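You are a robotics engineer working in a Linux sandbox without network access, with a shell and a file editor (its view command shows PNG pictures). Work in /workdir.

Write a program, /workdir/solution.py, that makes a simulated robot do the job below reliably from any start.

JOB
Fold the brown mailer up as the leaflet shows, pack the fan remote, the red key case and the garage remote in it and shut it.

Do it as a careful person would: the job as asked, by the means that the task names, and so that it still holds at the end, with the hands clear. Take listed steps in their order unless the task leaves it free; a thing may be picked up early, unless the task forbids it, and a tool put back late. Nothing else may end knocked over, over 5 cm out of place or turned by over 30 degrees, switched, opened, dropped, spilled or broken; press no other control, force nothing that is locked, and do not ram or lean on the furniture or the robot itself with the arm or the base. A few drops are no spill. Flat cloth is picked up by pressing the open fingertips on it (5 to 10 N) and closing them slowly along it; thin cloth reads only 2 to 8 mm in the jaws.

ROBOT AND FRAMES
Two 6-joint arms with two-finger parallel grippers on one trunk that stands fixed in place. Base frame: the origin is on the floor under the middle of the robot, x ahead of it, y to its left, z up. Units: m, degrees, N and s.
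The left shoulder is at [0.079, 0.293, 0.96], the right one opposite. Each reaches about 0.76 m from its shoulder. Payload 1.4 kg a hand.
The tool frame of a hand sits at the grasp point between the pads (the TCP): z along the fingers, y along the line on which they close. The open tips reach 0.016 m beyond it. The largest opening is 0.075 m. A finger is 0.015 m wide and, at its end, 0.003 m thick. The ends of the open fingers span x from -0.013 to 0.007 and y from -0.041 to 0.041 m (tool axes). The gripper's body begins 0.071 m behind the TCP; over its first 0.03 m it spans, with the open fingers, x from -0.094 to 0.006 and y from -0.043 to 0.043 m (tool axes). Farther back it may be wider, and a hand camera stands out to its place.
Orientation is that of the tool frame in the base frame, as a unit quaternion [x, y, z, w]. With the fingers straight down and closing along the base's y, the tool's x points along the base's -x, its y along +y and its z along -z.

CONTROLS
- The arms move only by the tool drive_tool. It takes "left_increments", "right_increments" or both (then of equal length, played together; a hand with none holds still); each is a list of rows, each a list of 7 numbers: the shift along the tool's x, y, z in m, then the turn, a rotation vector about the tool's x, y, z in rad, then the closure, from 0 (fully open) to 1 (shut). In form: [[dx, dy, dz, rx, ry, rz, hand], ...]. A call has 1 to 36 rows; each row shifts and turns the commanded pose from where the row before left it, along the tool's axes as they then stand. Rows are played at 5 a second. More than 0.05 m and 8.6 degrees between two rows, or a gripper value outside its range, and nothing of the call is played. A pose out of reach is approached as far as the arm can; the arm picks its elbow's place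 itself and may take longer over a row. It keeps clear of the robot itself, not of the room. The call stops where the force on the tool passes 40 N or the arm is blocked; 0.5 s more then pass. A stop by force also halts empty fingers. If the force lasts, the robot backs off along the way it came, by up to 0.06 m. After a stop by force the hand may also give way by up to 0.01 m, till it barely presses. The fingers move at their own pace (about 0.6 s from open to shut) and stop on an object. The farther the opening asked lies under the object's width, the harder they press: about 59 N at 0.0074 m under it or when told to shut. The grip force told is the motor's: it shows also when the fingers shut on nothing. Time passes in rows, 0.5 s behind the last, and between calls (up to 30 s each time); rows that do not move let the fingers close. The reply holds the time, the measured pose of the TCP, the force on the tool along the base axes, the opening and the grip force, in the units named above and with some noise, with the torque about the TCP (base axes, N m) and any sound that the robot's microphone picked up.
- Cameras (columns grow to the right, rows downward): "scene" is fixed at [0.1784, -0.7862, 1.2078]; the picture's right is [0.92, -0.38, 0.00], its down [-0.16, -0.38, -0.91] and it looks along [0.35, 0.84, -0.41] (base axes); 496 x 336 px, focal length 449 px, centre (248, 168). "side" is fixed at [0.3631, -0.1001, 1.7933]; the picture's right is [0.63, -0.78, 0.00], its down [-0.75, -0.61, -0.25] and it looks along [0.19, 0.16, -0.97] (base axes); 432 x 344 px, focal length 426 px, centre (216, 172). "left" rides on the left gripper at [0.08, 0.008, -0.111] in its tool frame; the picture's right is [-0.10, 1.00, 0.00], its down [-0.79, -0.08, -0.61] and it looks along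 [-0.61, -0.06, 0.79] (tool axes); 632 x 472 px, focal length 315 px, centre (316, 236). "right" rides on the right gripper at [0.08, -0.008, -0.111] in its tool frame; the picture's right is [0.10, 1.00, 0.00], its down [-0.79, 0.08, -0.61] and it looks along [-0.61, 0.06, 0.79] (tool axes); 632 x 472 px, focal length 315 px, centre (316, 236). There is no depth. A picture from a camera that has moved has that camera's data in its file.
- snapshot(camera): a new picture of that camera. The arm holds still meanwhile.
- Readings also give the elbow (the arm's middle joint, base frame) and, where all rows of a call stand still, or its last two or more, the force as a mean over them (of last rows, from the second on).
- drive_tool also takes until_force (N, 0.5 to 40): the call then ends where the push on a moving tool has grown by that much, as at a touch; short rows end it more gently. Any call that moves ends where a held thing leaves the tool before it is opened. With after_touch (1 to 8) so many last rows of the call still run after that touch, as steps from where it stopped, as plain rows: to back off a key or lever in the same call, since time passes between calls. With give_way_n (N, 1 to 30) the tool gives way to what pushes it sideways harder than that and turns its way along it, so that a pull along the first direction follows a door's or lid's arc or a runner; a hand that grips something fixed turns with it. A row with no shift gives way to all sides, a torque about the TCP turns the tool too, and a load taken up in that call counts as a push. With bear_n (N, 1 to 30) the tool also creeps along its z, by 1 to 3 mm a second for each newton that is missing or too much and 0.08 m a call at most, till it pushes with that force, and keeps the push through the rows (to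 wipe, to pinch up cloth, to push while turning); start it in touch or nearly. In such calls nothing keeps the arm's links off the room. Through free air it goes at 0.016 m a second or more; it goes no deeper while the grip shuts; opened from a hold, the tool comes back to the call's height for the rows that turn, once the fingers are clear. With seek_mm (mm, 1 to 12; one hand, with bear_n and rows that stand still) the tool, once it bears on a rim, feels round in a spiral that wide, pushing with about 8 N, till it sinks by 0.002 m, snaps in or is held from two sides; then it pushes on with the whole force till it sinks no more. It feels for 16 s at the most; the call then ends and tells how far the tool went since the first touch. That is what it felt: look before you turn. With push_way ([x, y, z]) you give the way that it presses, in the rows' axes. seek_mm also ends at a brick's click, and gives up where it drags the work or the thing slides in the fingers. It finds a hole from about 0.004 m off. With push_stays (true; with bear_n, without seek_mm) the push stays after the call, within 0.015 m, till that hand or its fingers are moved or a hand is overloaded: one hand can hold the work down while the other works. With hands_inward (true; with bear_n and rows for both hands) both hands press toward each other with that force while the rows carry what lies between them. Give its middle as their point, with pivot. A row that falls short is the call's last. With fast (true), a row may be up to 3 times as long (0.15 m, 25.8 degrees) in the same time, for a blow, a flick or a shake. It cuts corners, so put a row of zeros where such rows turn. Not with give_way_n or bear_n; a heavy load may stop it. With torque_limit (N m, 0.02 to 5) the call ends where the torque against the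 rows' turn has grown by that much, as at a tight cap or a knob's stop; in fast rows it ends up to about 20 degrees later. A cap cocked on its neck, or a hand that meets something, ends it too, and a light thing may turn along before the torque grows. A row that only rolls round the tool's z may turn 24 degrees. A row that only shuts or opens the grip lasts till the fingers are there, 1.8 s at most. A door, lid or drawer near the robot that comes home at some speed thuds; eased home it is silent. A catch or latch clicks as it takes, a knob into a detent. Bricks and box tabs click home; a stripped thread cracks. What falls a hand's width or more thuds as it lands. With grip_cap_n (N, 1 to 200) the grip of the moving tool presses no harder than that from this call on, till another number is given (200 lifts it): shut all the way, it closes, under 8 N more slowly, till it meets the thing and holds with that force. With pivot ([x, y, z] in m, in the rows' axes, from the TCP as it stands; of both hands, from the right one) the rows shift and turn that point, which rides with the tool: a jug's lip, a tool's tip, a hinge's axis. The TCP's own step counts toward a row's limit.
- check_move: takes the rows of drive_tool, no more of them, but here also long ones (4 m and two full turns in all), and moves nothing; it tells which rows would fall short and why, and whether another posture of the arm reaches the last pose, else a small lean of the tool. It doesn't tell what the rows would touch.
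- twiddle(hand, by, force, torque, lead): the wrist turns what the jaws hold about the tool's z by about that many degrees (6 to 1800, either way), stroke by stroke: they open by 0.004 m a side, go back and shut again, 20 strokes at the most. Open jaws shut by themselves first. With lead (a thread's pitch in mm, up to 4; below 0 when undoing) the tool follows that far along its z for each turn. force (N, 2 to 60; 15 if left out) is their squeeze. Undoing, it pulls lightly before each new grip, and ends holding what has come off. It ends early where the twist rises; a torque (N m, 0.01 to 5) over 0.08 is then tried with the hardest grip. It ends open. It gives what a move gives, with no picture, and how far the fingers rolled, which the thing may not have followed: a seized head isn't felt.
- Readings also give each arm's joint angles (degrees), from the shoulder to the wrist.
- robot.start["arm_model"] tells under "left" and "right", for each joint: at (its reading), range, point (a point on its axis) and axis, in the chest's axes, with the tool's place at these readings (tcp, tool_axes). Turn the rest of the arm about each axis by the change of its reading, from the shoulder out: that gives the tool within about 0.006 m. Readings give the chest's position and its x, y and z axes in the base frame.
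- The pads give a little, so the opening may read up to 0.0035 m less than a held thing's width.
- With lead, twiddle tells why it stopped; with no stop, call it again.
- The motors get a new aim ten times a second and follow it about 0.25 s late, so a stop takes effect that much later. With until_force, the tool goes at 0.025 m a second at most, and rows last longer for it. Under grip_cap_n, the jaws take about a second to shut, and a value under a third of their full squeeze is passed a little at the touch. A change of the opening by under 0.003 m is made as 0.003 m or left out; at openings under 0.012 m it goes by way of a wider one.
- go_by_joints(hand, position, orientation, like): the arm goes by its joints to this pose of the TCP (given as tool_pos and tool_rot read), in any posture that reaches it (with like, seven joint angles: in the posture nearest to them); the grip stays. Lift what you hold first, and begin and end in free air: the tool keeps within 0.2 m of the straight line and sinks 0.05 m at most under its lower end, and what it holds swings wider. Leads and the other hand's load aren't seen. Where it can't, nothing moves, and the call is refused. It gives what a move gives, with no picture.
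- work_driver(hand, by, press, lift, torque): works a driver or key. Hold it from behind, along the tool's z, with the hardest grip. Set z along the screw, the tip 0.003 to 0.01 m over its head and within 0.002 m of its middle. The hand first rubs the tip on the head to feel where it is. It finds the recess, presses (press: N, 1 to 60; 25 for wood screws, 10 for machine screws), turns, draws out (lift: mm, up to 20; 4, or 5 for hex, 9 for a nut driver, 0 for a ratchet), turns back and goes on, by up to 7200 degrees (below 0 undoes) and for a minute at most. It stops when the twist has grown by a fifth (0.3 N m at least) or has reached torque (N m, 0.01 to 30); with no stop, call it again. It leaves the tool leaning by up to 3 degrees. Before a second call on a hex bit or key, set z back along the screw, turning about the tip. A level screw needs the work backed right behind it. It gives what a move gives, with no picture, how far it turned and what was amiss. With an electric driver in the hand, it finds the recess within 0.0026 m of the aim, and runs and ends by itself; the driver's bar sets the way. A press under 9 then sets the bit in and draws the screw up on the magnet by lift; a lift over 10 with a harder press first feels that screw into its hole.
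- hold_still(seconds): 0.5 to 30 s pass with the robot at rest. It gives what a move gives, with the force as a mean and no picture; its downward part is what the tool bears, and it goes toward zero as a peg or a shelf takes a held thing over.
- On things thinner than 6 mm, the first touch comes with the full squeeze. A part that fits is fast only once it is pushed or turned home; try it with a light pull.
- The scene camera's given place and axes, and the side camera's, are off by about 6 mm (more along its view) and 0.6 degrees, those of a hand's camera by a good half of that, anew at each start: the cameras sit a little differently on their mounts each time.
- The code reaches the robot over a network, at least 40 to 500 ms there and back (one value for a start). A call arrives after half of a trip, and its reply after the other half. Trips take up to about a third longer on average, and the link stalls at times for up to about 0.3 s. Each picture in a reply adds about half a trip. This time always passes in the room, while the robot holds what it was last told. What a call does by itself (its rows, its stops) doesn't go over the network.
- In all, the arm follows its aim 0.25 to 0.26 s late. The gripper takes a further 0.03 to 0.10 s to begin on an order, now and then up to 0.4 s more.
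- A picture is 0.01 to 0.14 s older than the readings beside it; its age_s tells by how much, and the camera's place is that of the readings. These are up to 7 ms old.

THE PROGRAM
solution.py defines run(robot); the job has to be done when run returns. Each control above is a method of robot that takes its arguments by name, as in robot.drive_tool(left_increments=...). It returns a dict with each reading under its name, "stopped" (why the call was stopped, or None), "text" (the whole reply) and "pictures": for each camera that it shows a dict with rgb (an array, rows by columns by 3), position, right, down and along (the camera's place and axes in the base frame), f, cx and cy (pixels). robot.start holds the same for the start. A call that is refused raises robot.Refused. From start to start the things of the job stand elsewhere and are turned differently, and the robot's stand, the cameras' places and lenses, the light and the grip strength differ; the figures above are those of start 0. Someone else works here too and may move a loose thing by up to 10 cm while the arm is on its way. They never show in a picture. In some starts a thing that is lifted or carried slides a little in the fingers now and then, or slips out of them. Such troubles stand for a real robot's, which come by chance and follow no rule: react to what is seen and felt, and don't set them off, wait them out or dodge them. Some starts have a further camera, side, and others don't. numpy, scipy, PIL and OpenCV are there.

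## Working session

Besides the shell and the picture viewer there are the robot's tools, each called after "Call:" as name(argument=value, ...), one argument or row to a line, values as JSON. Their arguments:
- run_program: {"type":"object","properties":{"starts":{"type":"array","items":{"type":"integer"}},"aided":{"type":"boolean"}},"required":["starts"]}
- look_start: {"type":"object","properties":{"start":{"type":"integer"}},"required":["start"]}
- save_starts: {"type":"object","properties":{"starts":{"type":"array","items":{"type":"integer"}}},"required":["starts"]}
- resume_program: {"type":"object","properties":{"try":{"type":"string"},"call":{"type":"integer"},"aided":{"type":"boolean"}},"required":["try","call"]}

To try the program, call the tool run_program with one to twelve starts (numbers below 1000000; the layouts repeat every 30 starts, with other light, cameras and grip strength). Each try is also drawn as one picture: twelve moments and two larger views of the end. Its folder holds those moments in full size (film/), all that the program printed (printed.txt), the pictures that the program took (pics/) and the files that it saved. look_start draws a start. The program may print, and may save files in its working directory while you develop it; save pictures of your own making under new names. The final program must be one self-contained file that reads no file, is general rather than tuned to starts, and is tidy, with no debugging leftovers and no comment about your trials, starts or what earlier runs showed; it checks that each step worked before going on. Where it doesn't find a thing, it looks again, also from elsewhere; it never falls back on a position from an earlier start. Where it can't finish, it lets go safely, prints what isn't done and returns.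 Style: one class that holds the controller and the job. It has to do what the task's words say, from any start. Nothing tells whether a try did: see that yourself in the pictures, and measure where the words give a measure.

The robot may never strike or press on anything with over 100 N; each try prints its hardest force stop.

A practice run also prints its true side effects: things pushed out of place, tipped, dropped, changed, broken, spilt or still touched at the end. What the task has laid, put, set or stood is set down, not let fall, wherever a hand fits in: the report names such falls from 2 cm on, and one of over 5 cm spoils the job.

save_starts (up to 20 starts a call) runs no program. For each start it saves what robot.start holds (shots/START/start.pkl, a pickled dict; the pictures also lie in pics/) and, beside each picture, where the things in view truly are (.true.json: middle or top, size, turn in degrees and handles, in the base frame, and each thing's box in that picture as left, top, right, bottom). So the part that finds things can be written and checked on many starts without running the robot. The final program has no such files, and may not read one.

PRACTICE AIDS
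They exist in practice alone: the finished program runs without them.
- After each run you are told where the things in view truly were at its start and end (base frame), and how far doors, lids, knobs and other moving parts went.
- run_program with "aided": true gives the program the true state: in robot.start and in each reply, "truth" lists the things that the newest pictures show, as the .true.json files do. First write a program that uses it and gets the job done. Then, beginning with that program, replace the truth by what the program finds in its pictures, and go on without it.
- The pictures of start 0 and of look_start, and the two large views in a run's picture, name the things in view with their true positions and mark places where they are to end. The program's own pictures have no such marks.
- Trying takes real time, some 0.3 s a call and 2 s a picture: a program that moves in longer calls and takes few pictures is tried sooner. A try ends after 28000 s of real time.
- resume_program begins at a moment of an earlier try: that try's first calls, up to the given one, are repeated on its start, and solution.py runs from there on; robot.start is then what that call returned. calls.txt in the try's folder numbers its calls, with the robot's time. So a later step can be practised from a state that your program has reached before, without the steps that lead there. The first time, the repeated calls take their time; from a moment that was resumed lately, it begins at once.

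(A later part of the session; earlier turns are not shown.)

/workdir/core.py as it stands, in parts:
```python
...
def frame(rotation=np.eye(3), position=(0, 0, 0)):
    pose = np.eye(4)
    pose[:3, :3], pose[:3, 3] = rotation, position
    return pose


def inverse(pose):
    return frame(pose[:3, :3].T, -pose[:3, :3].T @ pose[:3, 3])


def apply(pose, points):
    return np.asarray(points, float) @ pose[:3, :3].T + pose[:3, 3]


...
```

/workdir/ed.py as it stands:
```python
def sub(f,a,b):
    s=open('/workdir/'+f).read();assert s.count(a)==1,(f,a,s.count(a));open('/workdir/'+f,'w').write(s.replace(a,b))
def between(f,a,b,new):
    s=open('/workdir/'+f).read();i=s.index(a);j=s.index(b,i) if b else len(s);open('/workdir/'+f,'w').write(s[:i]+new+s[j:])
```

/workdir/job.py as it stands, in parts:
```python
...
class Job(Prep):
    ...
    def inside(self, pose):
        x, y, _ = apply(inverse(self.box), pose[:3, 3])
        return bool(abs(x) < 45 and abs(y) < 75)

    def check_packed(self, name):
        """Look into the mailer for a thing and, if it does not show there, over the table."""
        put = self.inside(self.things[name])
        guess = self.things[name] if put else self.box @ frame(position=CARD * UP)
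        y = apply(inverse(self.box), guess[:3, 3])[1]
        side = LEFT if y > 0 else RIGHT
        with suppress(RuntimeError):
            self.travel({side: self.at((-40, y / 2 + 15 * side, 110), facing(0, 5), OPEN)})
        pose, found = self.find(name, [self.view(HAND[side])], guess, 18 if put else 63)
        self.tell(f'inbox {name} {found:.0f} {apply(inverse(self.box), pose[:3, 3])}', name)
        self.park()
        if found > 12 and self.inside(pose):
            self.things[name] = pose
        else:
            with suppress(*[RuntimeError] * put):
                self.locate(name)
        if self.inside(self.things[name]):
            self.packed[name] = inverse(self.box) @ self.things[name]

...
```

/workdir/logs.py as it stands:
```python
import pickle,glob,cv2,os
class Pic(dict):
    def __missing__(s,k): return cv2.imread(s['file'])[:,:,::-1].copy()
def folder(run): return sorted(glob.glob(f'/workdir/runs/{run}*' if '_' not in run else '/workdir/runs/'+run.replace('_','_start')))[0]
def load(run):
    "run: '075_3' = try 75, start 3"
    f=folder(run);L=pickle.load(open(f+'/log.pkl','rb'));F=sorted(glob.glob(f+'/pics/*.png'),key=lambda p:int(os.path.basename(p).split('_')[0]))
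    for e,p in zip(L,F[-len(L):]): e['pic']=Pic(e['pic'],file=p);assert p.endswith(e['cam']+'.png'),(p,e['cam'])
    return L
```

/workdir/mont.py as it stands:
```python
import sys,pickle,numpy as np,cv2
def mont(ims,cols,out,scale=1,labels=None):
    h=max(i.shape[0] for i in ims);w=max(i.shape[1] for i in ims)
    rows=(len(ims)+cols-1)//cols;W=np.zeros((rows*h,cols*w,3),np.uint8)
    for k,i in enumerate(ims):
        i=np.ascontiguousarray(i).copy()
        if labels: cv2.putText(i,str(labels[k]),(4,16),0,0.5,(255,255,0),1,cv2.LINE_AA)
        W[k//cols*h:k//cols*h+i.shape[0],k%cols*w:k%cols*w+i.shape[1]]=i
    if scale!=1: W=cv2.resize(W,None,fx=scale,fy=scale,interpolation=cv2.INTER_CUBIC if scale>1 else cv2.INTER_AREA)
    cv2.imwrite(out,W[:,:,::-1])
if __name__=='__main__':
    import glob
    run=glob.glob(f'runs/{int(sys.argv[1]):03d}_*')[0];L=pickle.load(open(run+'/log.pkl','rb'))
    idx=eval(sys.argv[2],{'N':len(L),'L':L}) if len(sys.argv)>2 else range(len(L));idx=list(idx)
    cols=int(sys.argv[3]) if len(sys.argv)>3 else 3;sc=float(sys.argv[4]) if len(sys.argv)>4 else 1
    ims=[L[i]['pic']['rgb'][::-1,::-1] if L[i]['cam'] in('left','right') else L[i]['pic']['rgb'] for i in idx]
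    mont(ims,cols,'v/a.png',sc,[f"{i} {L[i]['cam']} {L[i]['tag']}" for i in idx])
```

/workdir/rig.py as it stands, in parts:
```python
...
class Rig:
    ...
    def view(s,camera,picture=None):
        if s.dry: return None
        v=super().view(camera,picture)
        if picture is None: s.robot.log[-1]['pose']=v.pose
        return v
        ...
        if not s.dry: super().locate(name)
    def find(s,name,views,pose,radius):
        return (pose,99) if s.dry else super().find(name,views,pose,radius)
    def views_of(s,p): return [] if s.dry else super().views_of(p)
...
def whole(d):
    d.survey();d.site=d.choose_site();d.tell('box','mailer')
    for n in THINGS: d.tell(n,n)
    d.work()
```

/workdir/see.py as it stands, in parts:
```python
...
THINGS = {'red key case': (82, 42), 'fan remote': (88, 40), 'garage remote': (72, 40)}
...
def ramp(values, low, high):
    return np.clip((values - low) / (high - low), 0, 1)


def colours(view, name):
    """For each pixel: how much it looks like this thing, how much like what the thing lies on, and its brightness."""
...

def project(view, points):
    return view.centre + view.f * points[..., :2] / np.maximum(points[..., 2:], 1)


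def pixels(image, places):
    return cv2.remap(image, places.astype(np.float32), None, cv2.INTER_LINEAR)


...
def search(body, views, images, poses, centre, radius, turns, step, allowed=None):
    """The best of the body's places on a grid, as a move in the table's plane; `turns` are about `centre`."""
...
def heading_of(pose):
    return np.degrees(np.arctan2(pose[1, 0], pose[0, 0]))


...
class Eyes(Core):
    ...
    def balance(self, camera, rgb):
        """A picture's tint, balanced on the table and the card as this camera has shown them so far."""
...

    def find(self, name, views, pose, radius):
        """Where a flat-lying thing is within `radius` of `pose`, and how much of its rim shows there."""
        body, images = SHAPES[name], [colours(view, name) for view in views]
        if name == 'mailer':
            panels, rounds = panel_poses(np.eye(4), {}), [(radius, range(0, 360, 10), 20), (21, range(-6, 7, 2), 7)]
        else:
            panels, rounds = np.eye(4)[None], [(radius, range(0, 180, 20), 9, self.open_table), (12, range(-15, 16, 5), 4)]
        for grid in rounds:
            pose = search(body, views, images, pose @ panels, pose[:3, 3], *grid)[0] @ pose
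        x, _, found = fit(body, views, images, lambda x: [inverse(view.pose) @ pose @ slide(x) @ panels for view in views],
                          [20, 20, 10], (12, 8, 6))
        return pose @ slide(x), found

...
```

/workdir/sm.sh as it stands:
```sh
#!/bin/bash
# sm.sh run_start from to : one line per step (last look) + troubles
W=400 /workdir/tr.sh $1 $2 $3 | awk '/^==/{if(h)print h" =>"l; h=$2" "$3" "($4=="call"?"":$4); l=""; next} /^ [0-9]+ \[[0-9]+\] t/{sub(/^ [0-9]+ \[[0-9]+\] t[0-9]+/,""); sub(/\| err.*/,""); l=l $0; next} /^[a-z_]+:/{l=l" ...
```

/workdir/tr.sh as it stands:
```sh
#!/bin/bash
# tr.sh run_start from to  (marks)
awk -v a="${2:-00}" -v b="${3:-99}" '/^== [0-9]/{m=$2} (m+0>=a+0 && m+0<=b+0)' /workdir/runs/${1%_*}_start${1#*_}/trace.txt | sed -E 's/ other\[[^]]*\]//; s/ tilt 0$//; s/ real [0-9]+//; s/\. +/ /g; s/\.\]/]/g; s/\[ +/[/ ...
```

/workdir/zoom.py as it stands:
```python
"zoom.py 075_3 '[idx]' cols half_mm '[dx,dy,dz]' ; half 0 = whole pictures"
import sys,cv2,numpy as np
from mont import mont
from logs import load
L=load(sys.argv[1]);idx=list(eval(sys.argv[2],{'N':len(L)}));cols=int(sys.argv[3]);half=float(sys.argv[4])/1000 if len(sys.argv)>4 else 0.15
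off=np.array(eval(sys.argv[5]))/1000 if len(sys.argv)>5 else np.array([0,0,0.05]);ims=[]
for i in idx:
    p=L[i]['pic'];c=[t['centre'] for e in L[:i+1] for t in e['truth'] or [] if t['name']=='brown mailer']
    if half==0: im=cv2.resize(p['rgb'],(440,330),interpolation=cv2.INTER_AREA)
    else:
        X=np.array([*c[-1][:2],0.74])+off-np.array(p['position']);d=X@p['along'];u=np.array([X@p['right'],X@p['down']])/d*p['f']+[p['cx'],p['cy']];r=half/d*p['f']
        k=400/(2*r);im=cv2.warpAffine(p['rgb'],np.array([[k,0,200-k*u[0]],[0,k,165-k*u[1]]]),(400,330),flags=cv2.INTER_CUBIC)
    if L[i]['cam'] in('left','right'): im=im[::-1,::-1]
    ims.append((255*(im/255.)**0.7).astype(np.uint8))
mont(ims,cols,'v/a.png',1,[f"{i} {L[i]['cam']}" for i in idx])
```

View /workdir/runs/094_start9/film.png

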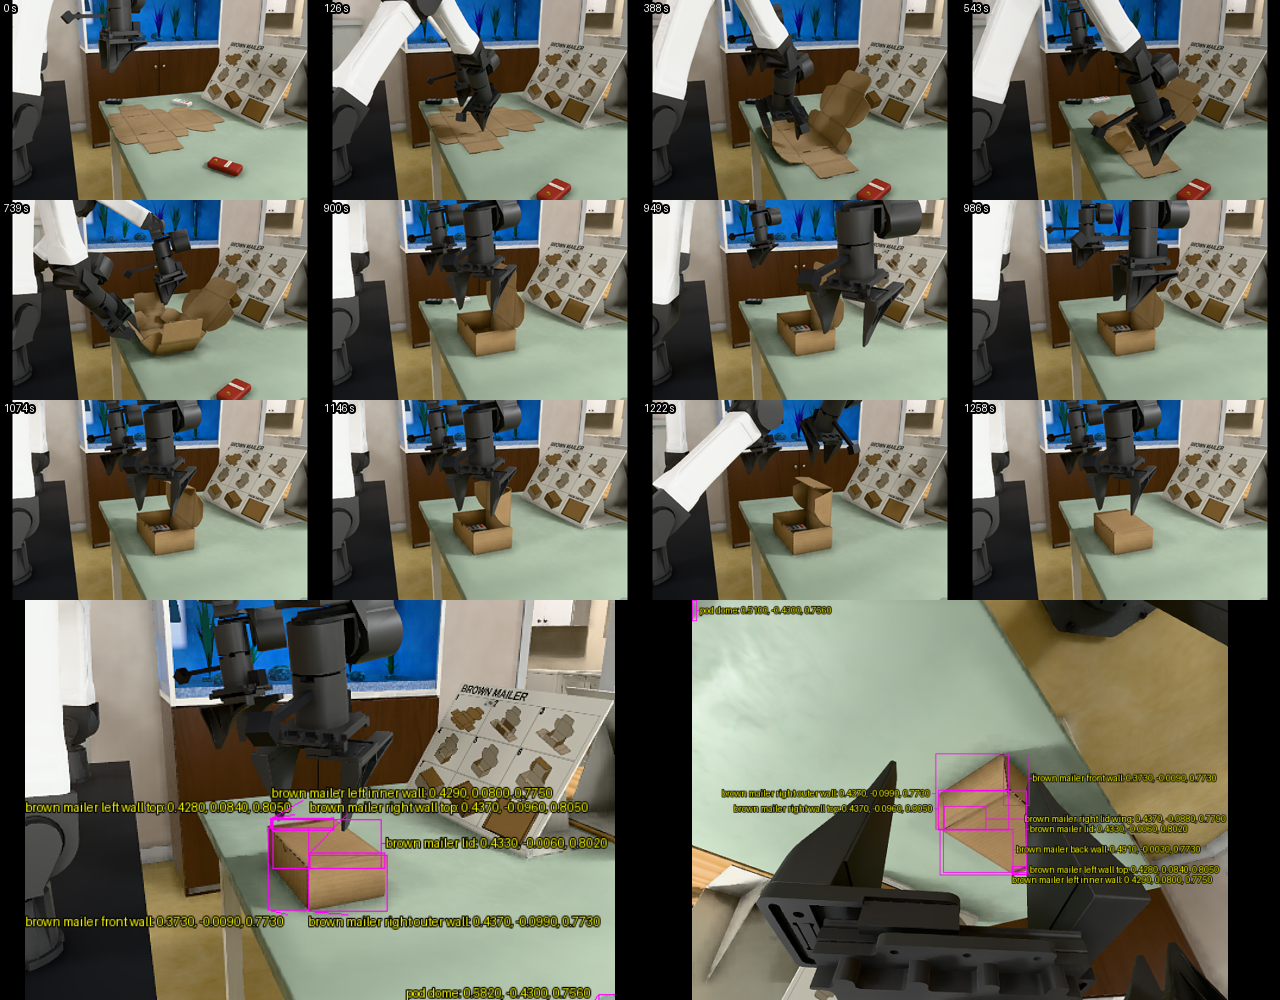

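```bash
cd /workdir && echo "#### 3"; ./sm.sh 094_3 12; echo; W=150 ./tr.sh 094_12 19 | grep -E "==|pinch|WARN" | head -20
```

```text
#### 3
12 lift_side -1 => q625 [402 -6] -3 LFE82 LBE82 RFE89 RBE87 *RI16(-4) 
13 lift_side 1 => q605 [393 -11] 3 LFE82 LBE82 *LI16(-3) RFE89 RBE87 RI17(-4) 
14 put_aside garage => q599 [393 -12] 3 LFE82 LBE82 LI16 RFE89 RBE87 RI17(-4) 
15 raise_side -1 => q583 [393 -11] 3 LFE82 LBE82 LI16 RFE89 RBE87 *RO53 *RI22 
16 raise_side 1 => q546 [394 -11] 3 LFE82 LBE82 *LO53 *LI22 RFE89 RBE87 RO53 RI22 
17 roll_side -1 => q306 [392 -11] 4 *FW89 *BW83 LFE85 LBE88 LO45 LI22 RI22  q555 [395 -8] 5 LFE82 LBE82 LO41 LI21 *RFE89 *RBE85 *RO54 *RT39(+4) *RI71(-4) ~FW60 ~BW60 
18 roll_side -1 => q283 [413 -5] 15 *FW81 *BW84 LFE76 LBE82(+5) LO41 LI21 RT39(+3) RI71(-4)  q543 [407 -12] 12 *FW60 LFE76 LBE82 LO41 LI21 *RFE78(+5) *RBE83(+3) *RO42 *RT40(-4) *RI72(+3) ~BW
19 shift  => q537 [409 -14] 0 LFE76 LBE82 LO41 LI21 RFE78(+3) RBE83(+3) RO42 RT39(-4) RI72 
20 roll_side -1 => q288 [408 -14] 1 *FW90 *BW80 LFE86(-9) LBE88 LO42 LI21 RT39(-4) RI72(+3)  q570 [390 -7] -8 LFE82(-4) LBE82 LO42 LI21 *RFE88 *RBE75(+19) *RO43 *RT40 *RI72(-4) ~FW61 ~BW60 
21 roll_side -1 => q302 [390 -7] -7 *FW90 *BW81 LFE86(-7) LBE89(+3) LO42 LI21 RT39 RI71(-3)  q564 [372 3] -17 LFE82(-3) LBE82(-4) LO42 LI21 *RFE88 *RBE80(+13) *RO43 *RT39(+6) *RI72(-6) ~FW60

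== 19 lift_side 1 call 408
 422 [196] pinch w 46.4 inside -12.7 -> 41.3: LBE93 RI20 d[1 -0] 1
== 20 lift_side 1 call 430
 444 [204] pinch w 46.2 inside -14.1 -> 41.3: LBE93 RI20 d[-1 0] 1
== 21 lift_side 1 call 452
 464 [212] pinch w 50.6 inside -12.0 -> 42.7: LBE91 RI20 d[-0 -1] 0
== 22 shift call 472
 WARN 473 STOOD -1 right
== 23 lift_side 1 call 492
 504 [228] pinch w 43.2 inside -15.3 -> 41.0: LBE90 RI20 d[1 -1] 1
== 24 lift_side 1 call 512
 525 [236] pinch w 41.9 inside -16.9 -> 40.3: LBE89 RI20 d[2 -1] 1
== 25 lift_side 1 call 533
 545 [244] pinch w 51.7 inside -11.3 -> 41.4: LBE92 RI20 d[-0 -1] 1
== 26 shift call 553
== 27 lift_side 1 call 571
 585 [260] pinch w 49.6 inside -11.3 -> 41.8: LBE89 RI20 d[-0 -2] 1
== end call 593
```

```bash
cd /workdir && cat > pinchstat.py <<'EOF'
import re,sys,glob
for f in sorted(sum((glob.glob(f'/workdir/runs/{r}*/trace.txt') for r in sys.argv[1:]),[])):
    out=[];last=''
    for blk in open(f).read().split('== ')[1:]:
        h=blk.split()
        if not h[1].startswith('lift_'): continue
        key=h[1][5].upper() if h[1]!='lift_side' else 'L' if h[2]=='1' else 'R';m=re.search(r'pinch w ([\d.]+) inside (-?[\d.]+) -> ([\d.]+)',blk)
        n={'B':'BW','F':'FW','L':'LI','R':'RI'}[key];r=re.findall(r'[*~]'+n+r'(-?\d+)',blk)
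        out.append((f'|{key} ' if key!=last else '')+(f"{float(m[1]):.0f}/{float(m[2]):.0f}/{float(m[3]):.0f}" if m else 'x')+f">{r[-1] if r else '?'}");last=key
    print(f.split('/')[-2].replace('start',''),' '.join(out))
EOF
python pinchstat.py 093 094; W=150 ./tr.sh 094_3 17 17;  W=150 ./tr.sh 094_3 20 20 | head -12
```

```text
093_0 |B 58/0/42>2 62/2/42>3 62/3/55>13 55/2/55>20 |F 64/3/58>12 60/-2/58>26 |R 60/-2/56>17
093_12 |B 58/0/43>-0 55/-1/42>-0 61/2/43>-0 56/-2/55>12 56/0/55>20 |F 61/-1/46>1 60/-3/59>9 59/-4/58>28 |R 53/-4/53>20 |L 55/-6/41>0 58/-4/41>0 52/-8/40>0 51/-8/42>0 58/-4/42>0 52/-9/43>0 49/-11/41>0
093_15 |B 55/-4/43>1 58/1/55>11 55/3/52>-2 53/0/52>22 |F 59/-5/59>7 57/-9/57>23 |R 56/-4/48>17
093_21 |B 62/1/42>1 55/-1/55>13 55/1/55>20 |F 57/-5/57>10 60/-3/58>27 |R 53/-8/52>15
093_4 |B 61/2/42>0 59/0/43>3 61/2/55>12 55/2/55>1 58/-1/53>22 |F 59/-2/59>8 59/-3/58>24 |R 56/-6/50>16
093_6 |B 58/1/43>3 55/-1/55>17 55/2/55>22 |F 61/-2/59>13 59/-4/58>27 |R 58/-3/56>17 |L 42/10/42>1
094_12 |B 55/-4/43>0 58/0/43>0 58/0/42>0 56/-2/55>12 56/2/55>20 |F 59/-5/59>10 59/-6/58>25 |R 59/1/50>20 |L 46/-13/41>0 46/-14/41>0 51/-12/43>0 43/-15/41>0 42/-17/40>0 52/-11/41>0 50/-11/42>0
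094_15 |B 61/2/44>-0 55/-2/55>12 55/1/55>20 |F 55/-8/46>-4 59/-4/59>8 58/-6/58>25 |R 55/-6/53>16 |L 55/-4/54>16
094_22 |B 62/3/42>-0 56/-2/55>9 60/4/55>17 |F 59/-3/59>10 60/-4/58>26 |R 56/-5/54>17 |L 59/-2/56>17
094_3 |B 58/0/55>11 57/2/55>19 |F 58/-3/58>12 60/-4/57>27 |R 52/-7/52>16 |L 53/-8/52>16
094_9 |B 58/-1/43>-1 61/1/43>-1 56/-2/55>9 55/0/55>19 |F 64/2/46>1 62/-0/59>10 59/-2/56>28 |R 52/-7/51>16 |L 52/-8/42>0 53/-7/51>16
== 17 roll_side -1 call 368
 WARN 369 STOOD -2 right; PLATFORM 10 ('right', 'plate')
 WARN 374 STOOD -3 right
 382 [175] grips 2.2 2.2: d[1 1] -0
 WARN 383 STOOD -4 right
 390 [176] t672 q306 [392 -11] 4 *FW89 *BW83 LFE85 LBE88 LO45 LI22 RI22 | err [-0.2 -0.5] -0.2
 396 [179] squeezed r tip[33 -86 20] e[2 7 -3] r[3 -0 -1] F[-4 -5 9] w10.0 g39: RO90 RT57 RI122 d[1 1] 1
 400 [180] press 16 r tip[29 -85 14] e[-2 4 -3] r[1 0 0] F[-2 1 17] w10.4 g1: RO90 RT64 RI114 d[1 1] 1
 402 [181] press 23 r tip[27 -85 11] e[-5 4 -6] r[1 1 0] F[-1 0 24] w10.0 g1: RO90 RT69 RI110 d[1 1] 1
 404 [182] press 30 r tip[22 -85 5] e[-10 4 -12] r[1 2 1] F[1 1 26] w10.4 g1: RO90 RT69 RI110 d[1 1] 1
 406 [183] press 35 r tip[21 -84 4] e[-11 5 -13] r[1 2 1] F[1 1 29] w10.4 g1: RO90 RT69 RI110 d[1 1] 1
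 409 [184] squeezed r tip[28 -85 17] e[-4 8 -6] r[4 1 -1] F[-4 -7 8] w9.6 g43: RO90 RT63 RI117 d[2 2] 1
 413 [185] press 16 r tip[26 -85 14] e[-5 4 -4] r[1 1 1] F[1 1 16] w9.2 g7: RO90 RT69 RI111 d[2 2] 1
 415 [186] press 23 r tip[23 -85 11] e[-9 4 -7] r[0 1 1] F[-1 1 23] w9.2 g6: RO90 RT69 RI111 d[2 2] 1
 417 [187] press 30 r tip[19 -86 5] e[-13 3 -13] r[0 2 1] F[-1 1 27] w9.2 g7: RO90 RT70 RI111 d[2 2] 1
 419 [188] press 35 r tip[18 -85 4] e[-14 4 -14] r[0 3 1] F[-1 1 30] w9.2 g7: RO90 RT70 RI110 d[2 2] 1
 422 [189] squeezed r tip[28 -84 17] e[-4 9 -6] r[4 2 -0] F[-5 -6 8] w9.2 g44: RO90 RT63 RI117 d[2 3] 2
 426 [190] press 16 r tip[27 -83 14] e[-5 6 -3] r[1 1 1] F[-1 -0 17] w10.4 g1: LO41 RO90 RT68 RI111 d[2 3] 2
 428 [191] press 23 r tip[25 -83 12] e[-7 6 -6] r[1 1 1] F[-1 -1 22] w10.4 g1: LO41 RO90 RT69 RI110 d[2 3] 2
 430 [192] press 30 r tip[20 -84 5] e[-12 5 -12] r[1 2 1] F[-1 -1 27] w10.4 g1: LO40 RO90 RT69 RI110 d[2 3] 2
 432 [193] press 35 r tip[19 -83 4] e[-13 6 -14] r[1 3 1] F[-0 -0 30] w10.4 g1: LO40 RO90 RT69 RI110 d[2 3] 2
 440 [194] t762 q555 [395 -8] 5 LFE82 LBE82 LO41 LI21 *RFE89 *RBE85 *RO54 *RT39(+4) *RI71(-4) ~FW60 ~BW60 | err [0.6 -0.4] -0.5
== 20 roll_side -1 call 487
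 498 [223] grips 2.2 2.6: d[1 1] 1
 506 [224] t891 q288 [408 -14] 1 *FW90 *BW80 LFE86(-9) LBE88 LO42 LI21 RT39(-4) RI72(+3) | err [-0.5 0.2] -0.6
 512 [227] squeezed r tip[66 -66 63] e[35 28 40] r[6 -9 -0] F[-1 -1 12] w0.0 g42: LID-7 LFE86 RO65 d[0 -0] 1
 520 [228] t920 q570 [390 -7] -8 LFE82(-4) LBE82 LO42 LI21 *RFE88 *RBE75(+19) *RO43 *RT40 *RI72(-4) ~FW61 ~BW60 | err [-0.1 -1.1] 0.3
```

```bash
cd /workdir && for s in 9 15 22; do echo "### $s"; awk '/^== /{p=($3=="roll_side")} p' runs/094_start$s/trace.txt | sed -E 's/ other\[[^]]*\]//; s/ tilt 0$//; s/ real [0-9]+//; s/\. +/ /g; s/\.\]/]/g; s/\[ +/[/g; s/  +/ /g; s/ r\[[^]]*\]//; s/ tip\[[^]]*\]//; s/\| err.*//' | grep -v -E "WARN|STOP" | cut -c1-130; done
```

```text
### 9
== 23 roll_side -1 call 508 t 732.8
 522 [251] grips 2.1 2.4: d[-0 1] -0
 530 [252] t765 q339 [426 -13] -0 *FW88 *BW84 LFE85 LBE90 LO46 LI21 RI21 
 536 [255] squeezed r e[2 6 -0] F[-2 -5 8] w10.2 g39: RFE90 RO90 RT57 RI122 d[1 2] 1
 540 [256] press 16 r e[-3 2 -2] F[-1 0 16] w9.3 g2: RFE90 RO90 RT61 RI119 d[1 2] 1
 542 [257] press 23 r e[-6 0 -5] F[-2 -0 24] w9.3 g3: RFE90 RO90 RT65 RI115 d[1 2] 1
 544 [258] press 30 r e[-9 -1 -11] F[2 -0 26] w9.3 g3: RFE90 RO90 RT76 RI104 d[1 2] 1
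 ! 545 heard: click, click
 546 [259] press 35 r e[-10 -1 -13] F[2 -1 29] w9.6 g4: RFE90 RO90 RT80 RI100 d[1 2] 1
 548 [260] seated r e[-9 -2 -11] F[4 2 24] w17.4 g0: RFE90 RO90 RT81 RI98 d[1 2] 1
 556 [261] t808 q493 [428 -12] 1 LFE85 LBE85 LO42 LI21 *RFE90 *RBE90 *RO90(+6) *RT81(+5) *RI98(-11) ~FW89 ~BW86 
== 24 roll_side 1 call 556 t 808.3
 572 [268] squeezed l e[1 -9 1] F[-3 5 7] w9.6 g42: LFE90 LBE90 LO90 LT57 LI122 RT81 RI100 d[-0 -3] -1 tilt 1
 576 [269] press 16 l e[-5 -5 -2] F[-1 -1 16] w9.6 g2: LFE90 LBE90 LO90 LT59 LI119 RT81 RI100 d[-0 -4] -1
 578 [270] press 23 l e[-7 -5 -4] F[-2 -1 23] w9.6 g1: LFE90 LBE90 LO90 LT64 LI116 RT81 RI100 d[-0 -4] -1
 580 [271] press 30 l e[-12 -3 -12] F[-1 -1 26] w9.6 g1: LFE90 LBE90 LO90 LT71 LI109 RT81 RI100 d[-0 -4] -1
 ! 581 heard: click, click
 582 [272] press 35 l e[-13 -3 -15] F[-0 -2 30] w9.6 g1: LFE90 LBE90 LO90 LT83 LI97 RT81 RI100 d[-0 -4] -1
 584 [273] seated l e[-11 -5 -11] F[3 -4 25] w17.1 g0: LFE90 LBE90 LO90 LT86 LI94 RT81 RI100 d[-0 -4] -1
 593 [274] t870 q354 [428 -16] 1 *FW89 *LFE90(-8) *LBE90(-7) *LO90(+11) *LT86(-60) *LI94(-19) RT79(+11) RI100(-10) ~BW90 
### 15
== 20 roll_side -1 call 437 t 768.4
 451 [212] grips 2.1 2.4: d[0 -1] -0
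 459 [213] t807 q316 [388 -11] 2 *FW88 *BW85 LFE86 LBE90 LO52 LI22(+3) RI21 
 465 [216] squeezed r e[0 4 0] F[-1 -6 7] w10.5 g37: RO90 RT57 RI122 d[3 0] 1
 470 [217] press 16 r e[-5 1 -5] F[-2 -1 15] w9.9 g0: RO90 RT70 RI110 d[4 1] 1
 472 [218] press 23 r e[-7 1 -8] F[-2 0 22] w9.9 g0: RO90 RT76 RI104 d[4 1] 1
 ! 473 heard: click, click
 474 [219] press 30 r e[-11 -0 -13] F[0 -1 26] w9.7 g1: RO90 RT84 RI97 d[4 1] 1
 476 [220] seated r e[-10 1 -10] F[3 4 22] w17.5 g0: RO90 RT85 RI94 d[4 1] 1
 484 [221] t857 q412 [391 -8] 3 LFE85 LBE85 LO48 LI22(+3) *RFE90 *RBE90 *RO90(+7) *RT85(+3) *RI94(-6) ~FW87 ~BW87 
== 21 roll_side 1 call 484 t 857.1
 500 [228] squeezed l e[-4 -12 -4] F[-1 4 7] w9.5 g42: LFE90 LBE90 LO90 LT71 LI109 RT84 RI96 d[-7 -8] -0 tilt 2
 ! 503 heard: click, click
 504 [229] press 16 l e[-8 -6 -5] F[-1 1 17] w10.0 g0: LFE90 LBE90 LO90 LT88 LI92 RT84 RI96 d[-8 -8] -0 tilt 2
 506 [230] seated l e[-8 -7 -4] F[0 -3 14] w17.8 g0: LFE90 LBE90 LO90 LT89 LI91 RT84 RI96 d[-8 -7] -0 tilt 2
 515 [231] t920 q360 [386 -11] 4 *LFE90 *LBE90 *LO90 *LT89 *LI91 RT83(+7) RI97(-7) ~FW90 ~BW90 
### 22
== 18 roll_side -1 call 376 t 567.2
 387 [179] grips 2.2 2.4: d[0 -1] -0
 395 [180] t596 q335 [407 -12] 5 *FW88 *BW86 LFE85 LBE89 LO47 LI21 RI21 
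 401 [183] squeezed r e[2 4 -2] F[-3 -6 8] w10.3 g34: RO90 RI122 d[0 -0] 1
 406 [184] press 16 r e[-2 1 -3] F[1 -2 12] w10.1 g2: RO90 RI118 d[2 -1] 1
 408 [185] press 23 r e[-3 0 -4] F[3 -1 17] w10.1 g2: RO90 RI115 d[2 -1] 1
 410 [186] press 30 r e[-8 -2 -9] F[1 -1 24] w10.1 g1: RO90 RI111 d[2 -1] 1
 ! 411 heard: click, click
 412 [187] press 35 r e[-9 -2 -14] F[4 -2 26] w10.1 g0: RO90 RI97 d[2 -1] 1
 414 [188] seated r e[-8 -1 -12] F[6 3 24] w17.8 g0: RO89 RI94 d[2 -1] 1
 422 [189] t640 q404 [410 -12] 6 LFE82 LO41 LI21 *RFE90 *RBE90 *RO90(+4) *RT86(+5) *RI94(-3) ~FW87 ~BW88 
== 19 roll_side 1 call 422 t 640.4
 438 [196] squeezed l e[-4 -8 -5] F[-2 5 9] w10.1 g41: LFE90 LBE90 LO90 LT69 LI111 RT86 RI95 d[-1 -4] -0
 443 [197] press 16 l e[-5 -3 -3] F[-2 1 19] w10.1 g2: LFE90 LBE90 LO90 LT69 LI109 RT86 RI95 d[-1 -4] -0
 445 [198] press 23 l e[-7 -3 -5] F[-2 1 25] w10.1 g2: LFE90 LBE90 LO90 LT69 LI109 RT86 RI95 d[-1 -4] -1
 447 [199] press 30 l e[-12 -0 -11] F[-2 3 30] w10.3 g3: LFE90 LBE90 LO90 LT69 LI109 RT86 RI95 d[-1 -4] -1
 449 [200] press 35 l e[-12 0 -11] F[-1 3 34] w10.3 g3: LFE90 LBE90 LO90 LT70 LI109 RT86 RI95 d[-1 -4] -1
 452 [201] squeezed l e[-6 -9 -7] F[-2 4 7] w9.4 g37: LFE90 LBE90 LO90 LT76 LI104 RT86 RI95 d[-0 -5] -1
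 ! 453 heard: click, click
 456 [202] press 16 l e[-7 -4 -5] F[-1 0 16] w9.6 g2: LFE90 LBE90 LO90 LT86 LI95 RT86 RI95 d[-1 -5] -0
 458 [203] seated l e[-7 -5 -4] F[1 -4 13] w17.3 g0: LFE90 LBE90 LO90 LT87 LI92 RT86 RI95 d[-1 -5] -0
 467 [204] t713 q393 [410 -14] 6 *FW89 *LFE90(-9) *LBE90(-8) *LO90 *LT87(-27) *LI92(-54) RT84(+6) RI95(-5) ~BW90 
```

```bash
cd /workdir && W=150 ./tr.sh 093_4 05 05 | tail -2; W=150 ./tr.sh 094_22 21 22 | grep -v seek; echo; W=150 ./tr.sh 094_9 25 | grep -v -E "seek|hover" | sed -E 's/ [LR][TI][0-9]+(\([-+0-9]+\))?//g'
```

```text
 127 [65] pinch w 55.3 inside 1.7 -> 55.1: BW54 d[-2 1] 0
 135 [66] t196 q197 [394 -9] -1 RBE4 ~BW1 | err [-4.4 -0.3] -0.2
== 21 pack fan remote call 494
 498 hover fan remote 44 4.3 -0.5 | err [-1.8 2.4] -0.3
 505 held fan remote 39 [4.6 -0.2] 0
 516 [221] t771 q385 [409 -15] 7 RT84(+6) RI95(-5) | err [1 0.5] 0.1
 518 inbox fan remote 0 [-0.5 22 3 ] | err [7.2 -3.4] 0.7
== 22 pack fan remote call 538
pack: there is no way to move the fan remote
 545 [242] t794 q391 [409 -15] 7 RT84(+6) RI95(-5) | err [0.7 0.8] 0.1
 547 inbox fan remote 1 [4.3 11.6 3 ] | err [338.2 164.9] 80.3
 551 locate fan remote [737.2 199.6] 28 | err [338.7 163.3] 80.2

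== 25 pack red key case call 593
 603 held red key case 12 [-0.3 0.4] 3
 616 [282] t900 q337 [428 -17] 1 | err [0.6 -0.5] -0.3
 618 inbox red key case 13 [8.2 -51.6 3 ] | err [1 1.4] -0.3
== 26 pack fan remote call 619
 629 held fan remote 31 [-3.4 0.1] -0
 642 [291] t933 q342 [428 -15] 1 | err [0.5 -0.3] 0.5
 644 inbox fan remote 0 [28.4 16.9 3 ] | err [7 -5.5] -0.3
== 27 pack garage remote call 664
 674 held garage remote 17 [3.5 3.4] 11
 686 [316] t978 q345 [427 -15] 1 | err [0.3 -0 ] 0.5
 688 inbox garage remote 9 [2.8 13.8 3 ] | err [5.5 -5.3] -0.5
== 28 bend_flap call 708
 WARN 719 UNREACH -3 ('right', array([13., 47., 35., 88., 50., -68]))
 724 [341] bent 2.4: LID-9 TF85 d[-0 5] -0
 732 [342] t1036 q349 [427 -11] 1 *TF49(-3) | err [0.3 -0.8] 0.4
== 29 crease_flap call 732
 WARN 742 UNREACH -2 ('right', array([23., 52., 26., 84., 57., -58]))
 746 [350] flap 23.7: TF142 d[-0 -0] -0
 755 [351] t1074 q385 [427 -11] 0 *TF84 | err [0.1 -0.2] 0.4
== 30 crease_wing -1 call 755
 770 [359] wing 19.8: RW151 d[-1 4] -0
 778 [360] t1110 q371 [427 -7] 0 TF84 *RW88(-3) | err [0.9 0.1] 0.4
== 31 crease_wing 1 call 778
 792 [368] wing 22.2: LID7 LW29 d[0 -3] -1
 800 [369] t1146 q396 [419 -5] 3 TF72(+4) *LW29 RW88 | err [-0.3 -0.6] 0.2
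== 32 crease_flap call 800
 814 [377] flap 25.2: TF143 d[0 1] -0
 823 [378] t1182 q393 [420 -4] 3 *TF86 LW29 RW88 | err [0.4 -0.5] 0.2
== 33 crease_wing 1 call 823
 838 [386] wing 19.2: LW150 d[-0 -0] -0
 846 [387] t1218 q396 [419 -5] 3 TF86 *LW88 RW88 | err [-0.4 -0.1] 0.2
== 34 shut_lid call 846
 WARN 847 UNREACH -13 ('right', array([25., 53., 26., 88., 53., -65]))
 853 lid 12 push 1.0 w 25.8
 854 lid 24 push 2.1 w 25.8
 855 lid 36 push 2.2 w 26.4
 856 lid 48 push 2.0 w 26.7
 858 [394] lid 58 push 2.0 w 30.6: LID60 TF104 d[2 -0] -0
 860 [395] lid 66 push 1.7 w 30.6: LID70 TF105 d[2 -0] -0
 862 [396] lid 72 push 1.4 w 30.9: LID76 TF102 d[2 -0] -0
 864 [397] lid 72 push 0.9 w 30.6: LID76 TF102 d[4 -0] -0
 868 [398] pressed: LID91 d[3 -0] -0
 874 [399] t1257 q281 [421 -6] 3 *LID91 *TF88(+10) LW89 RW89 | err [-1.2 -1.2] 0.3
== end call 874
```

```bash
cd /workdir && W=150 ./tr.sh 094_15 22 | grep -v -E "seek|hover|lid [0-9]" | sed -E 's/ [LR][TI][0-9]+(\([-+0-9]+\))?//g; s/\| err.*//'; ls runs/093_start4/pics | wc -l; python zoom.py 094_9 "[281,286,290,295,315,320]" 3 0
```

```text
== 22 pack red key case call 515
 528 held red key case 36 [1.9 -0.4] 0
 541 [239] t960 q335 [388 -11] 3 
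 543 inbox red key case 16 [10.7 -50.7 3 ] 
== 23 pack fan remote call 544
 557 held fan remote 38 [13 0.5] 1
 570 [248] t1001 q347 [384 -6] 3 
 572 inbox fan remote 0 [0.4 24.6 3 ] 
== 24 pack garage remote call 592
 605 held garage remote 29 [9.6 4.4] 14
 618 [273] t1063 q356 [383 -6] 2 
 620 inbox garage remote 11 [2.2 9.3 3 ] 
== 25 bend_flap call 640
 WARN 650 STOOD -10 left
 656 [298] bent 2.4: LID-9 TF84 d[-1 3] -1
 WARN 658 STOOD -6 left
 664 [299] t1135 q379 [379 -5] 1 *TF47 
== 26 shift call 664
 684 [307] t1162 q365 [406 -12] 0 TF48 
== 27 crease_flap call 684
 699 [315] flap 24.9: TF146 d[-1 3] -0
 708 [316] t1206 q372 [404 -9] 0 *TF87 
== 28 crease_wing -1 call 708
 723 [324] wing 20.3: LID4 RW21 d[-6 4] -2
 731 [325] t1249 q370 [392 -8] -4 TF78 *RW21 
== 29 crease_wing -1 call 731
 746 [333] wing 21.1: LID-4 RW151 d[-2 2] -1
 754 [334] t1293 q381 [390 -6] -6 TF78 *RW89(-5) 
== 30 crease_flap call 754
 769 [342] flap 24.4: TF151 RW89 d[-1 2] 1
 778 [343] t1336 q378 [387 -4] -6 *TF91 RW89(-5) 
== 31 crease_wing 1 call 778
 WARN 788 STOOD -17 right
 793 [351] wing 20.6: LW11 RW89 d[0 -6] 2 tilt 3
 WARN 795 STOOD -14 right
 801 [352] t1380 q391 [386 -5] -3 TF91 *LW10 RW87(-3) 
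== 32 crease_wing 1 call 801
 WARN 811 STOOD -14 right
 816 [360] wing 19.5: LW150 d[-4 -5] 2 tilt 3
 WARN 818 STOOD -12 right
 824 [361] t1424 q399 [382 -8] -1 TF90 *LW88 RW87(-4) 
== 33 shut_lid call 824
 846 [372] pressed: LID91 RW89 d[4 -0] 0
 852 [373] t1472 q295 [384 -8] -1 *LID91(+6) *TF91 LW89 RW89(-5) 
== end call 852
476
```

View /workdir/v/a.png

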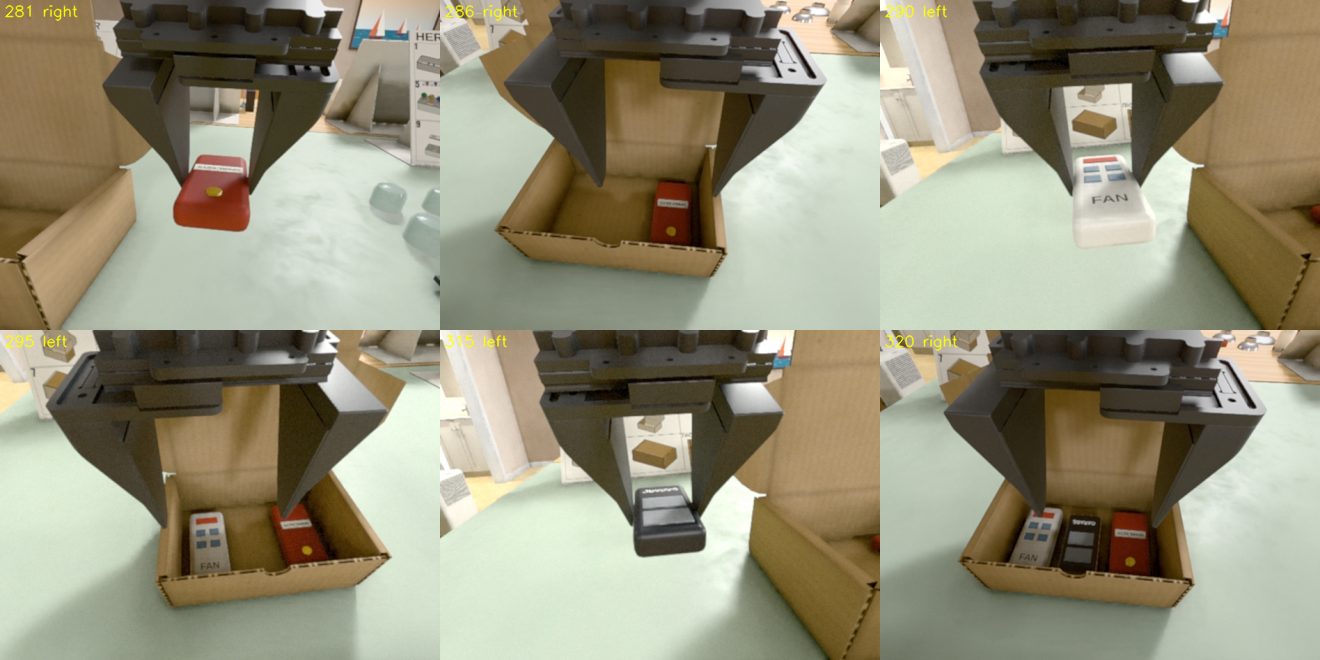

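```bash
cd /workdir && cat > t_inbox.py <<'EOF'
from rig import *
from logs import load,folder
import re
def cases(run):
    L=load(run);txt=open(folder(run)+'/trace.txt').read();st=pickle.load(open(folder(run)+'/mark_end.pkl','rb'));d=Job.__new__(Job);d.__dict__.update(st)
    for m in re.finditer(r'  (\d+) inbox (\D+) ',txt):
        i=[k for k,e in enumerate(L) if e['call']==int(m[1])][0];e=L[i];p=e['pic'];lk=[x['look'] for x in L[:i] if 'look' in x][-1];d.box,d.angles=lk['after']
        v=View(e['pose'],p['f'],np.array([p['cx'],p['cy']])-.5,d.balance(e['cam'],p['rgb']),None);tr={t['name']:t for x in L[:i+1] for t in x['truth'] or []}
        T={n:st['gauge']@frame(rz(tr[n]['yaw']+90),[1000*tr[n]['centre'][0],1000*tr[n]['centre'][1],TABLE+3]) for n in THINGS}
        yield d,v,m[2],T,p['rgb']
if __name__=='__main__':
  np.set_printoptions(precision=2)
  for run in sys.argv[1:]:
    for k,(d,v,name,T,rgb) in enumerate(cases(run)):
        if k>2: break
        def q(pose,xs,ys,z):
            P=apply(inverse(v.pose)@pose,np.dstack([*np.meshgrid(np.linspace(*xs,12),np.linspace(*ys,12)),np.full((12,12),z)]));t=pixels(v.tint,project(v,P)).reshape(-1,3)
            return ' '.join('%.2f/%.2f/%.2f'%tuple(np.percentile(t[:,c],[10,50,90])) for c in range(3))
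        print(run,name[:3],apply(inverse(d.box),T[name][:3,3]).round(),q(T[name],(-15,15),(-17,17),17),'| floor' if k<2 else '',q(d.box,(0,50),(-15,15),3) if k<2 else '')
EOF
python t_inbox.py 094_9 094_15 094_22
```

```text
094_9 red [  1. -49.   3.] 0.18/1.33/1.41 -0.59/-0.47/-0.06 -2.29/-2.05/-0.70 | floor 0.39/0.43/0.45 -1.06/-0.88/-0.65 -1.62/-1.44/-1.21
094_9 fan [-5. 53.  3.] -0.08/0.19/0.28 -0.25/-0.06/0.17 -1.41/-0.93/-0.73 | floor 0.37/0.41/0.45 -1.02/-0.72/-0.57 -1.63/-1.36/-1.17
094_9 gar [-3.  5.  3.] 0.09/0.22/0.41 -0.31/-0.10/0.08 -2.54/-2.13/-0.96  
094_15 red [-10. -52.   3.] 0.22/1.53/1.70 -0.30/-0.16/-0.06 -2.24/-2.08/-0.97 | floor 0.38/0.42/0.47 -0.73/-0.55/-0.40 -1.44/-1.23/-0.99
094_15 fan [-10.  53.   3.] -0.21/0.15/0.20 -0.02/0.02/0.26 -1.34/-0.85/-0.58 | floor 0.37/0.42/0.45 -0.66/-0.55/-0.36 -1.35/-1.21/-0.90
094_15 gar [-7.  7.  3.] 0.03/0.07/0.25 0.12/0.15/0.34 -2.65/-1.48/-0.75  
094_22 red [-14. -52.   3.] 0.18/1.49/1.57 -0.50/-0.38/-0.09 -2.22/-2.10/-0.95 | floor 0.38/0.40/0.43 -0.81/-0.65/-0.55 -1.41/-1.26/-1.09
094_22 fan [-5. 52.  3.] -0.28/0.13/0.18 -0.05/0.03/0.28 -1.37/-0.85/-0.61 | floor 0.38/0.40/0.43 -0.79/-0.64/-0.53 -1.39/-1.23/-1.06
094_22 fan [-4. 52.  3.] -0.26/0.12/0.15 0.02/0.05/0.27 -1.12/-0.66/-0.49  
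```

```bash
cd /workdir && grep -h -E "seek|edge" runs/094_start22/trace.txt | head -8; for f in runs/09[34]_*/trace.txt; do echo $(grep -h -E " seek " $f | head -3 | awk '{print $NF}') / $(grep -h -E " locate " $f | sed 's/|.*//' | awk '{print $NF}') / $(grep -h -E " hover " $f | sed 's/|.*//' | awk '{print $(NF-2)}'); done; cat > /tmp/e.py <<'EOF'
import sys,re; sys.path.insert(0,'/workdir')
from ed import *
sub('see.py',"def project(view",'''def shaded_colours(view, name):
    """The same for a thing that lies in the dim, warm light inside the mailer."""
    red, blue, light = np.moveaxis(view.tint, 2, 0)
    card = ramp(red, 0.27, 0.36) * ramp(red, 0.8, 0.6) * ramp(blue, -0.15, -0.3)
    own = {'red key case': ramp(red, 0.65, 0.95),
           'fan remote': ramp(red, 0.37, 0.28) * ramp(red + blue, -0.15, -0.03) * ramp(light, -1.6, -1.2),
           'garage remote': (1 - card) * ramp(red, 0.6, 0.45) * ramp(light, -1.1, -1.6)}
    return np.dstack([own[name], card, light]).astype(np.float32)


def project(view''')
sub('see.py',"def find(self, name, views, pose, radius):","def find(self, name, views, pose, radius, palette=colours):")
sub('see.py',"SHAPES[name], [colours(view, name) for","SHAPES[name], [palette(view, name) for")
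sub('job.py',"guess, 18 if put else 63)","guess, 18 if put else 63, shaded_colours)")
sub('rig.py',"def find(s,name,views,pose,radius):\n        return (pose,99) if s.dry else super().find(name,views,pose,radius)","def find(s,name,views,pose,*a):\n        return (pose,99) if s.dry else super().find(name,views,pose,*a)")
between('t_inbox.py',"        def q(pose",None,'''        o=[]
        for n in THINGS:
            t=apply(inverse(d.box),T[n][:3,3]);ins=d.inside(T[n])
            for g,r in [(d.box@frame(position=(0,0,3)),63)]+[(d.box@frame(position=(2,50*round(t[1]/50),3)),18)]*(n==name):
                P,f=d.find(n,[v],g,r,shaded_colours);e=(P-T[n])[:2,3].round()
                o.append(f"{n[:3]}{r} {f:.0f}"+(f" e{e[0]:.0f},{e[1]:.0f},{(heading_of(inverse(T[n])@P)+90)%180-90:.0f}" if ins else f" ABSENT{'in'*d.inside(P)}"))
        print(run,' | '.join(o))
''')
EOF
python /tmp/e.py; python t_inbox.py 094_9 094_15 094_22
```

```text
  37 seek red key case [ 522.7 -324.8] 120
  37 seek fan remote [503.1 264.7] 108
  37 seek garage remote [362.2 353.1] 95
  37 edge 240.0 far 725.0 best 406
  528 seek fan remote [ 908.9 -257.5] 4
  533 seek fan remote [736.5 201.4] 58
  538 seek fan remote [736.7 201.2] 80
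172 200 97 / 68 / 101
90 154 44 / 87 96 / 67 72
119 138 91 / 48 30 / 51 59 96
169 59 118 / 48 / 60
106 197 119 / /
91 125 150 / 28 38 / 81 44
88 155 48 / 91 / 71
125 139 91 / 29 / 57 83 64 58 58
120 108 95 / 80 28 26 25 / 45 84 44
120 140 139 / 63 46 / 71 73
121 156 97 / 93 / 21 49 69 61 62 85
094_9 red63 25 e-1,0,-1 | red18 26 e-1,0,-1 | fan63 0 ABSENTin | gar63 0 ABSENT
094_9 red63 19 e1,-2,1 | fan63 18 e-2,-3,0 | fan18 21 e-2,-3,1 | gar63 0 ABSENTin
094_9 red63 23 e-0,1,0 | fan63 2 e15,1,3 | gar63 11 e-9,23,86 | gar18 8 e-8,22,82
094_15 red63 4 e20,3,-0 | red18 19 e-2,1,-1 | fan63 3 ABSENT | gar63 0 ABSENT
094_15 red63 17 e20,-1,-0 | fan63 20 e-0,-2,0 | fan18 20 e-0,-2,0 | gar63 4 ABSENT
094_15 red63 16 e-3,1,0 | fan63 10 e4,-24,-76 | gar63 13 e-5,16,78 | gar18 13 e-5,16,80
094_22 red63 8 e22,4,-1 | red18 18 e-2,1,-1 | fan63 0 ABSENT | gar63 0 ABSENT
094_22 red63 15 e22,1,-0 | fan63 24 e-1,-2,0 | fan18 24 e-1,-2,0 | gar63 7 ABSENT
094_22 red63 11 e22,5,-1 | fan63 19 e15,4,1 | fan18 18 e14,4,1 | gar63 6 ABSENTin
```

```bash
cd /workdir && cat > /tmp/t.py <<'EOF'
import sys; sys.path.insert(0,'/workdir')
from t_inbox import *
rows=[]
for run in sys.argv[1:]:
    row=[]
    for k,(d,v,name,T,rgb) in enumerate(cases(run)):
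        if k>2: break
        G=np.dstack([*np.meshgrid(np.arange(55,-56,-1.),np.arange(85,-86,-1.),indexing='ij'),np.full((111,171),20)]);pl=project(v,apply(inverse(v.pose)@d.box,G))
        own=np.dstack([pixels(shaded_colours(v,n),pl)[...,0] for n in THINGS]);im=pixels((255*(rgb/255)**.6).astype(np.uint8),pl)
        row+=[im,(255*own).astype(np.uint8)]
    rows.append(np.hstack(row))
cv2.imwrite('/workdir/v/a.png',np.vstack(rows)[...,::-1])
EOF
python /tmp/t.py 094_9 094_15 094_22
```

```text
(no output)
```

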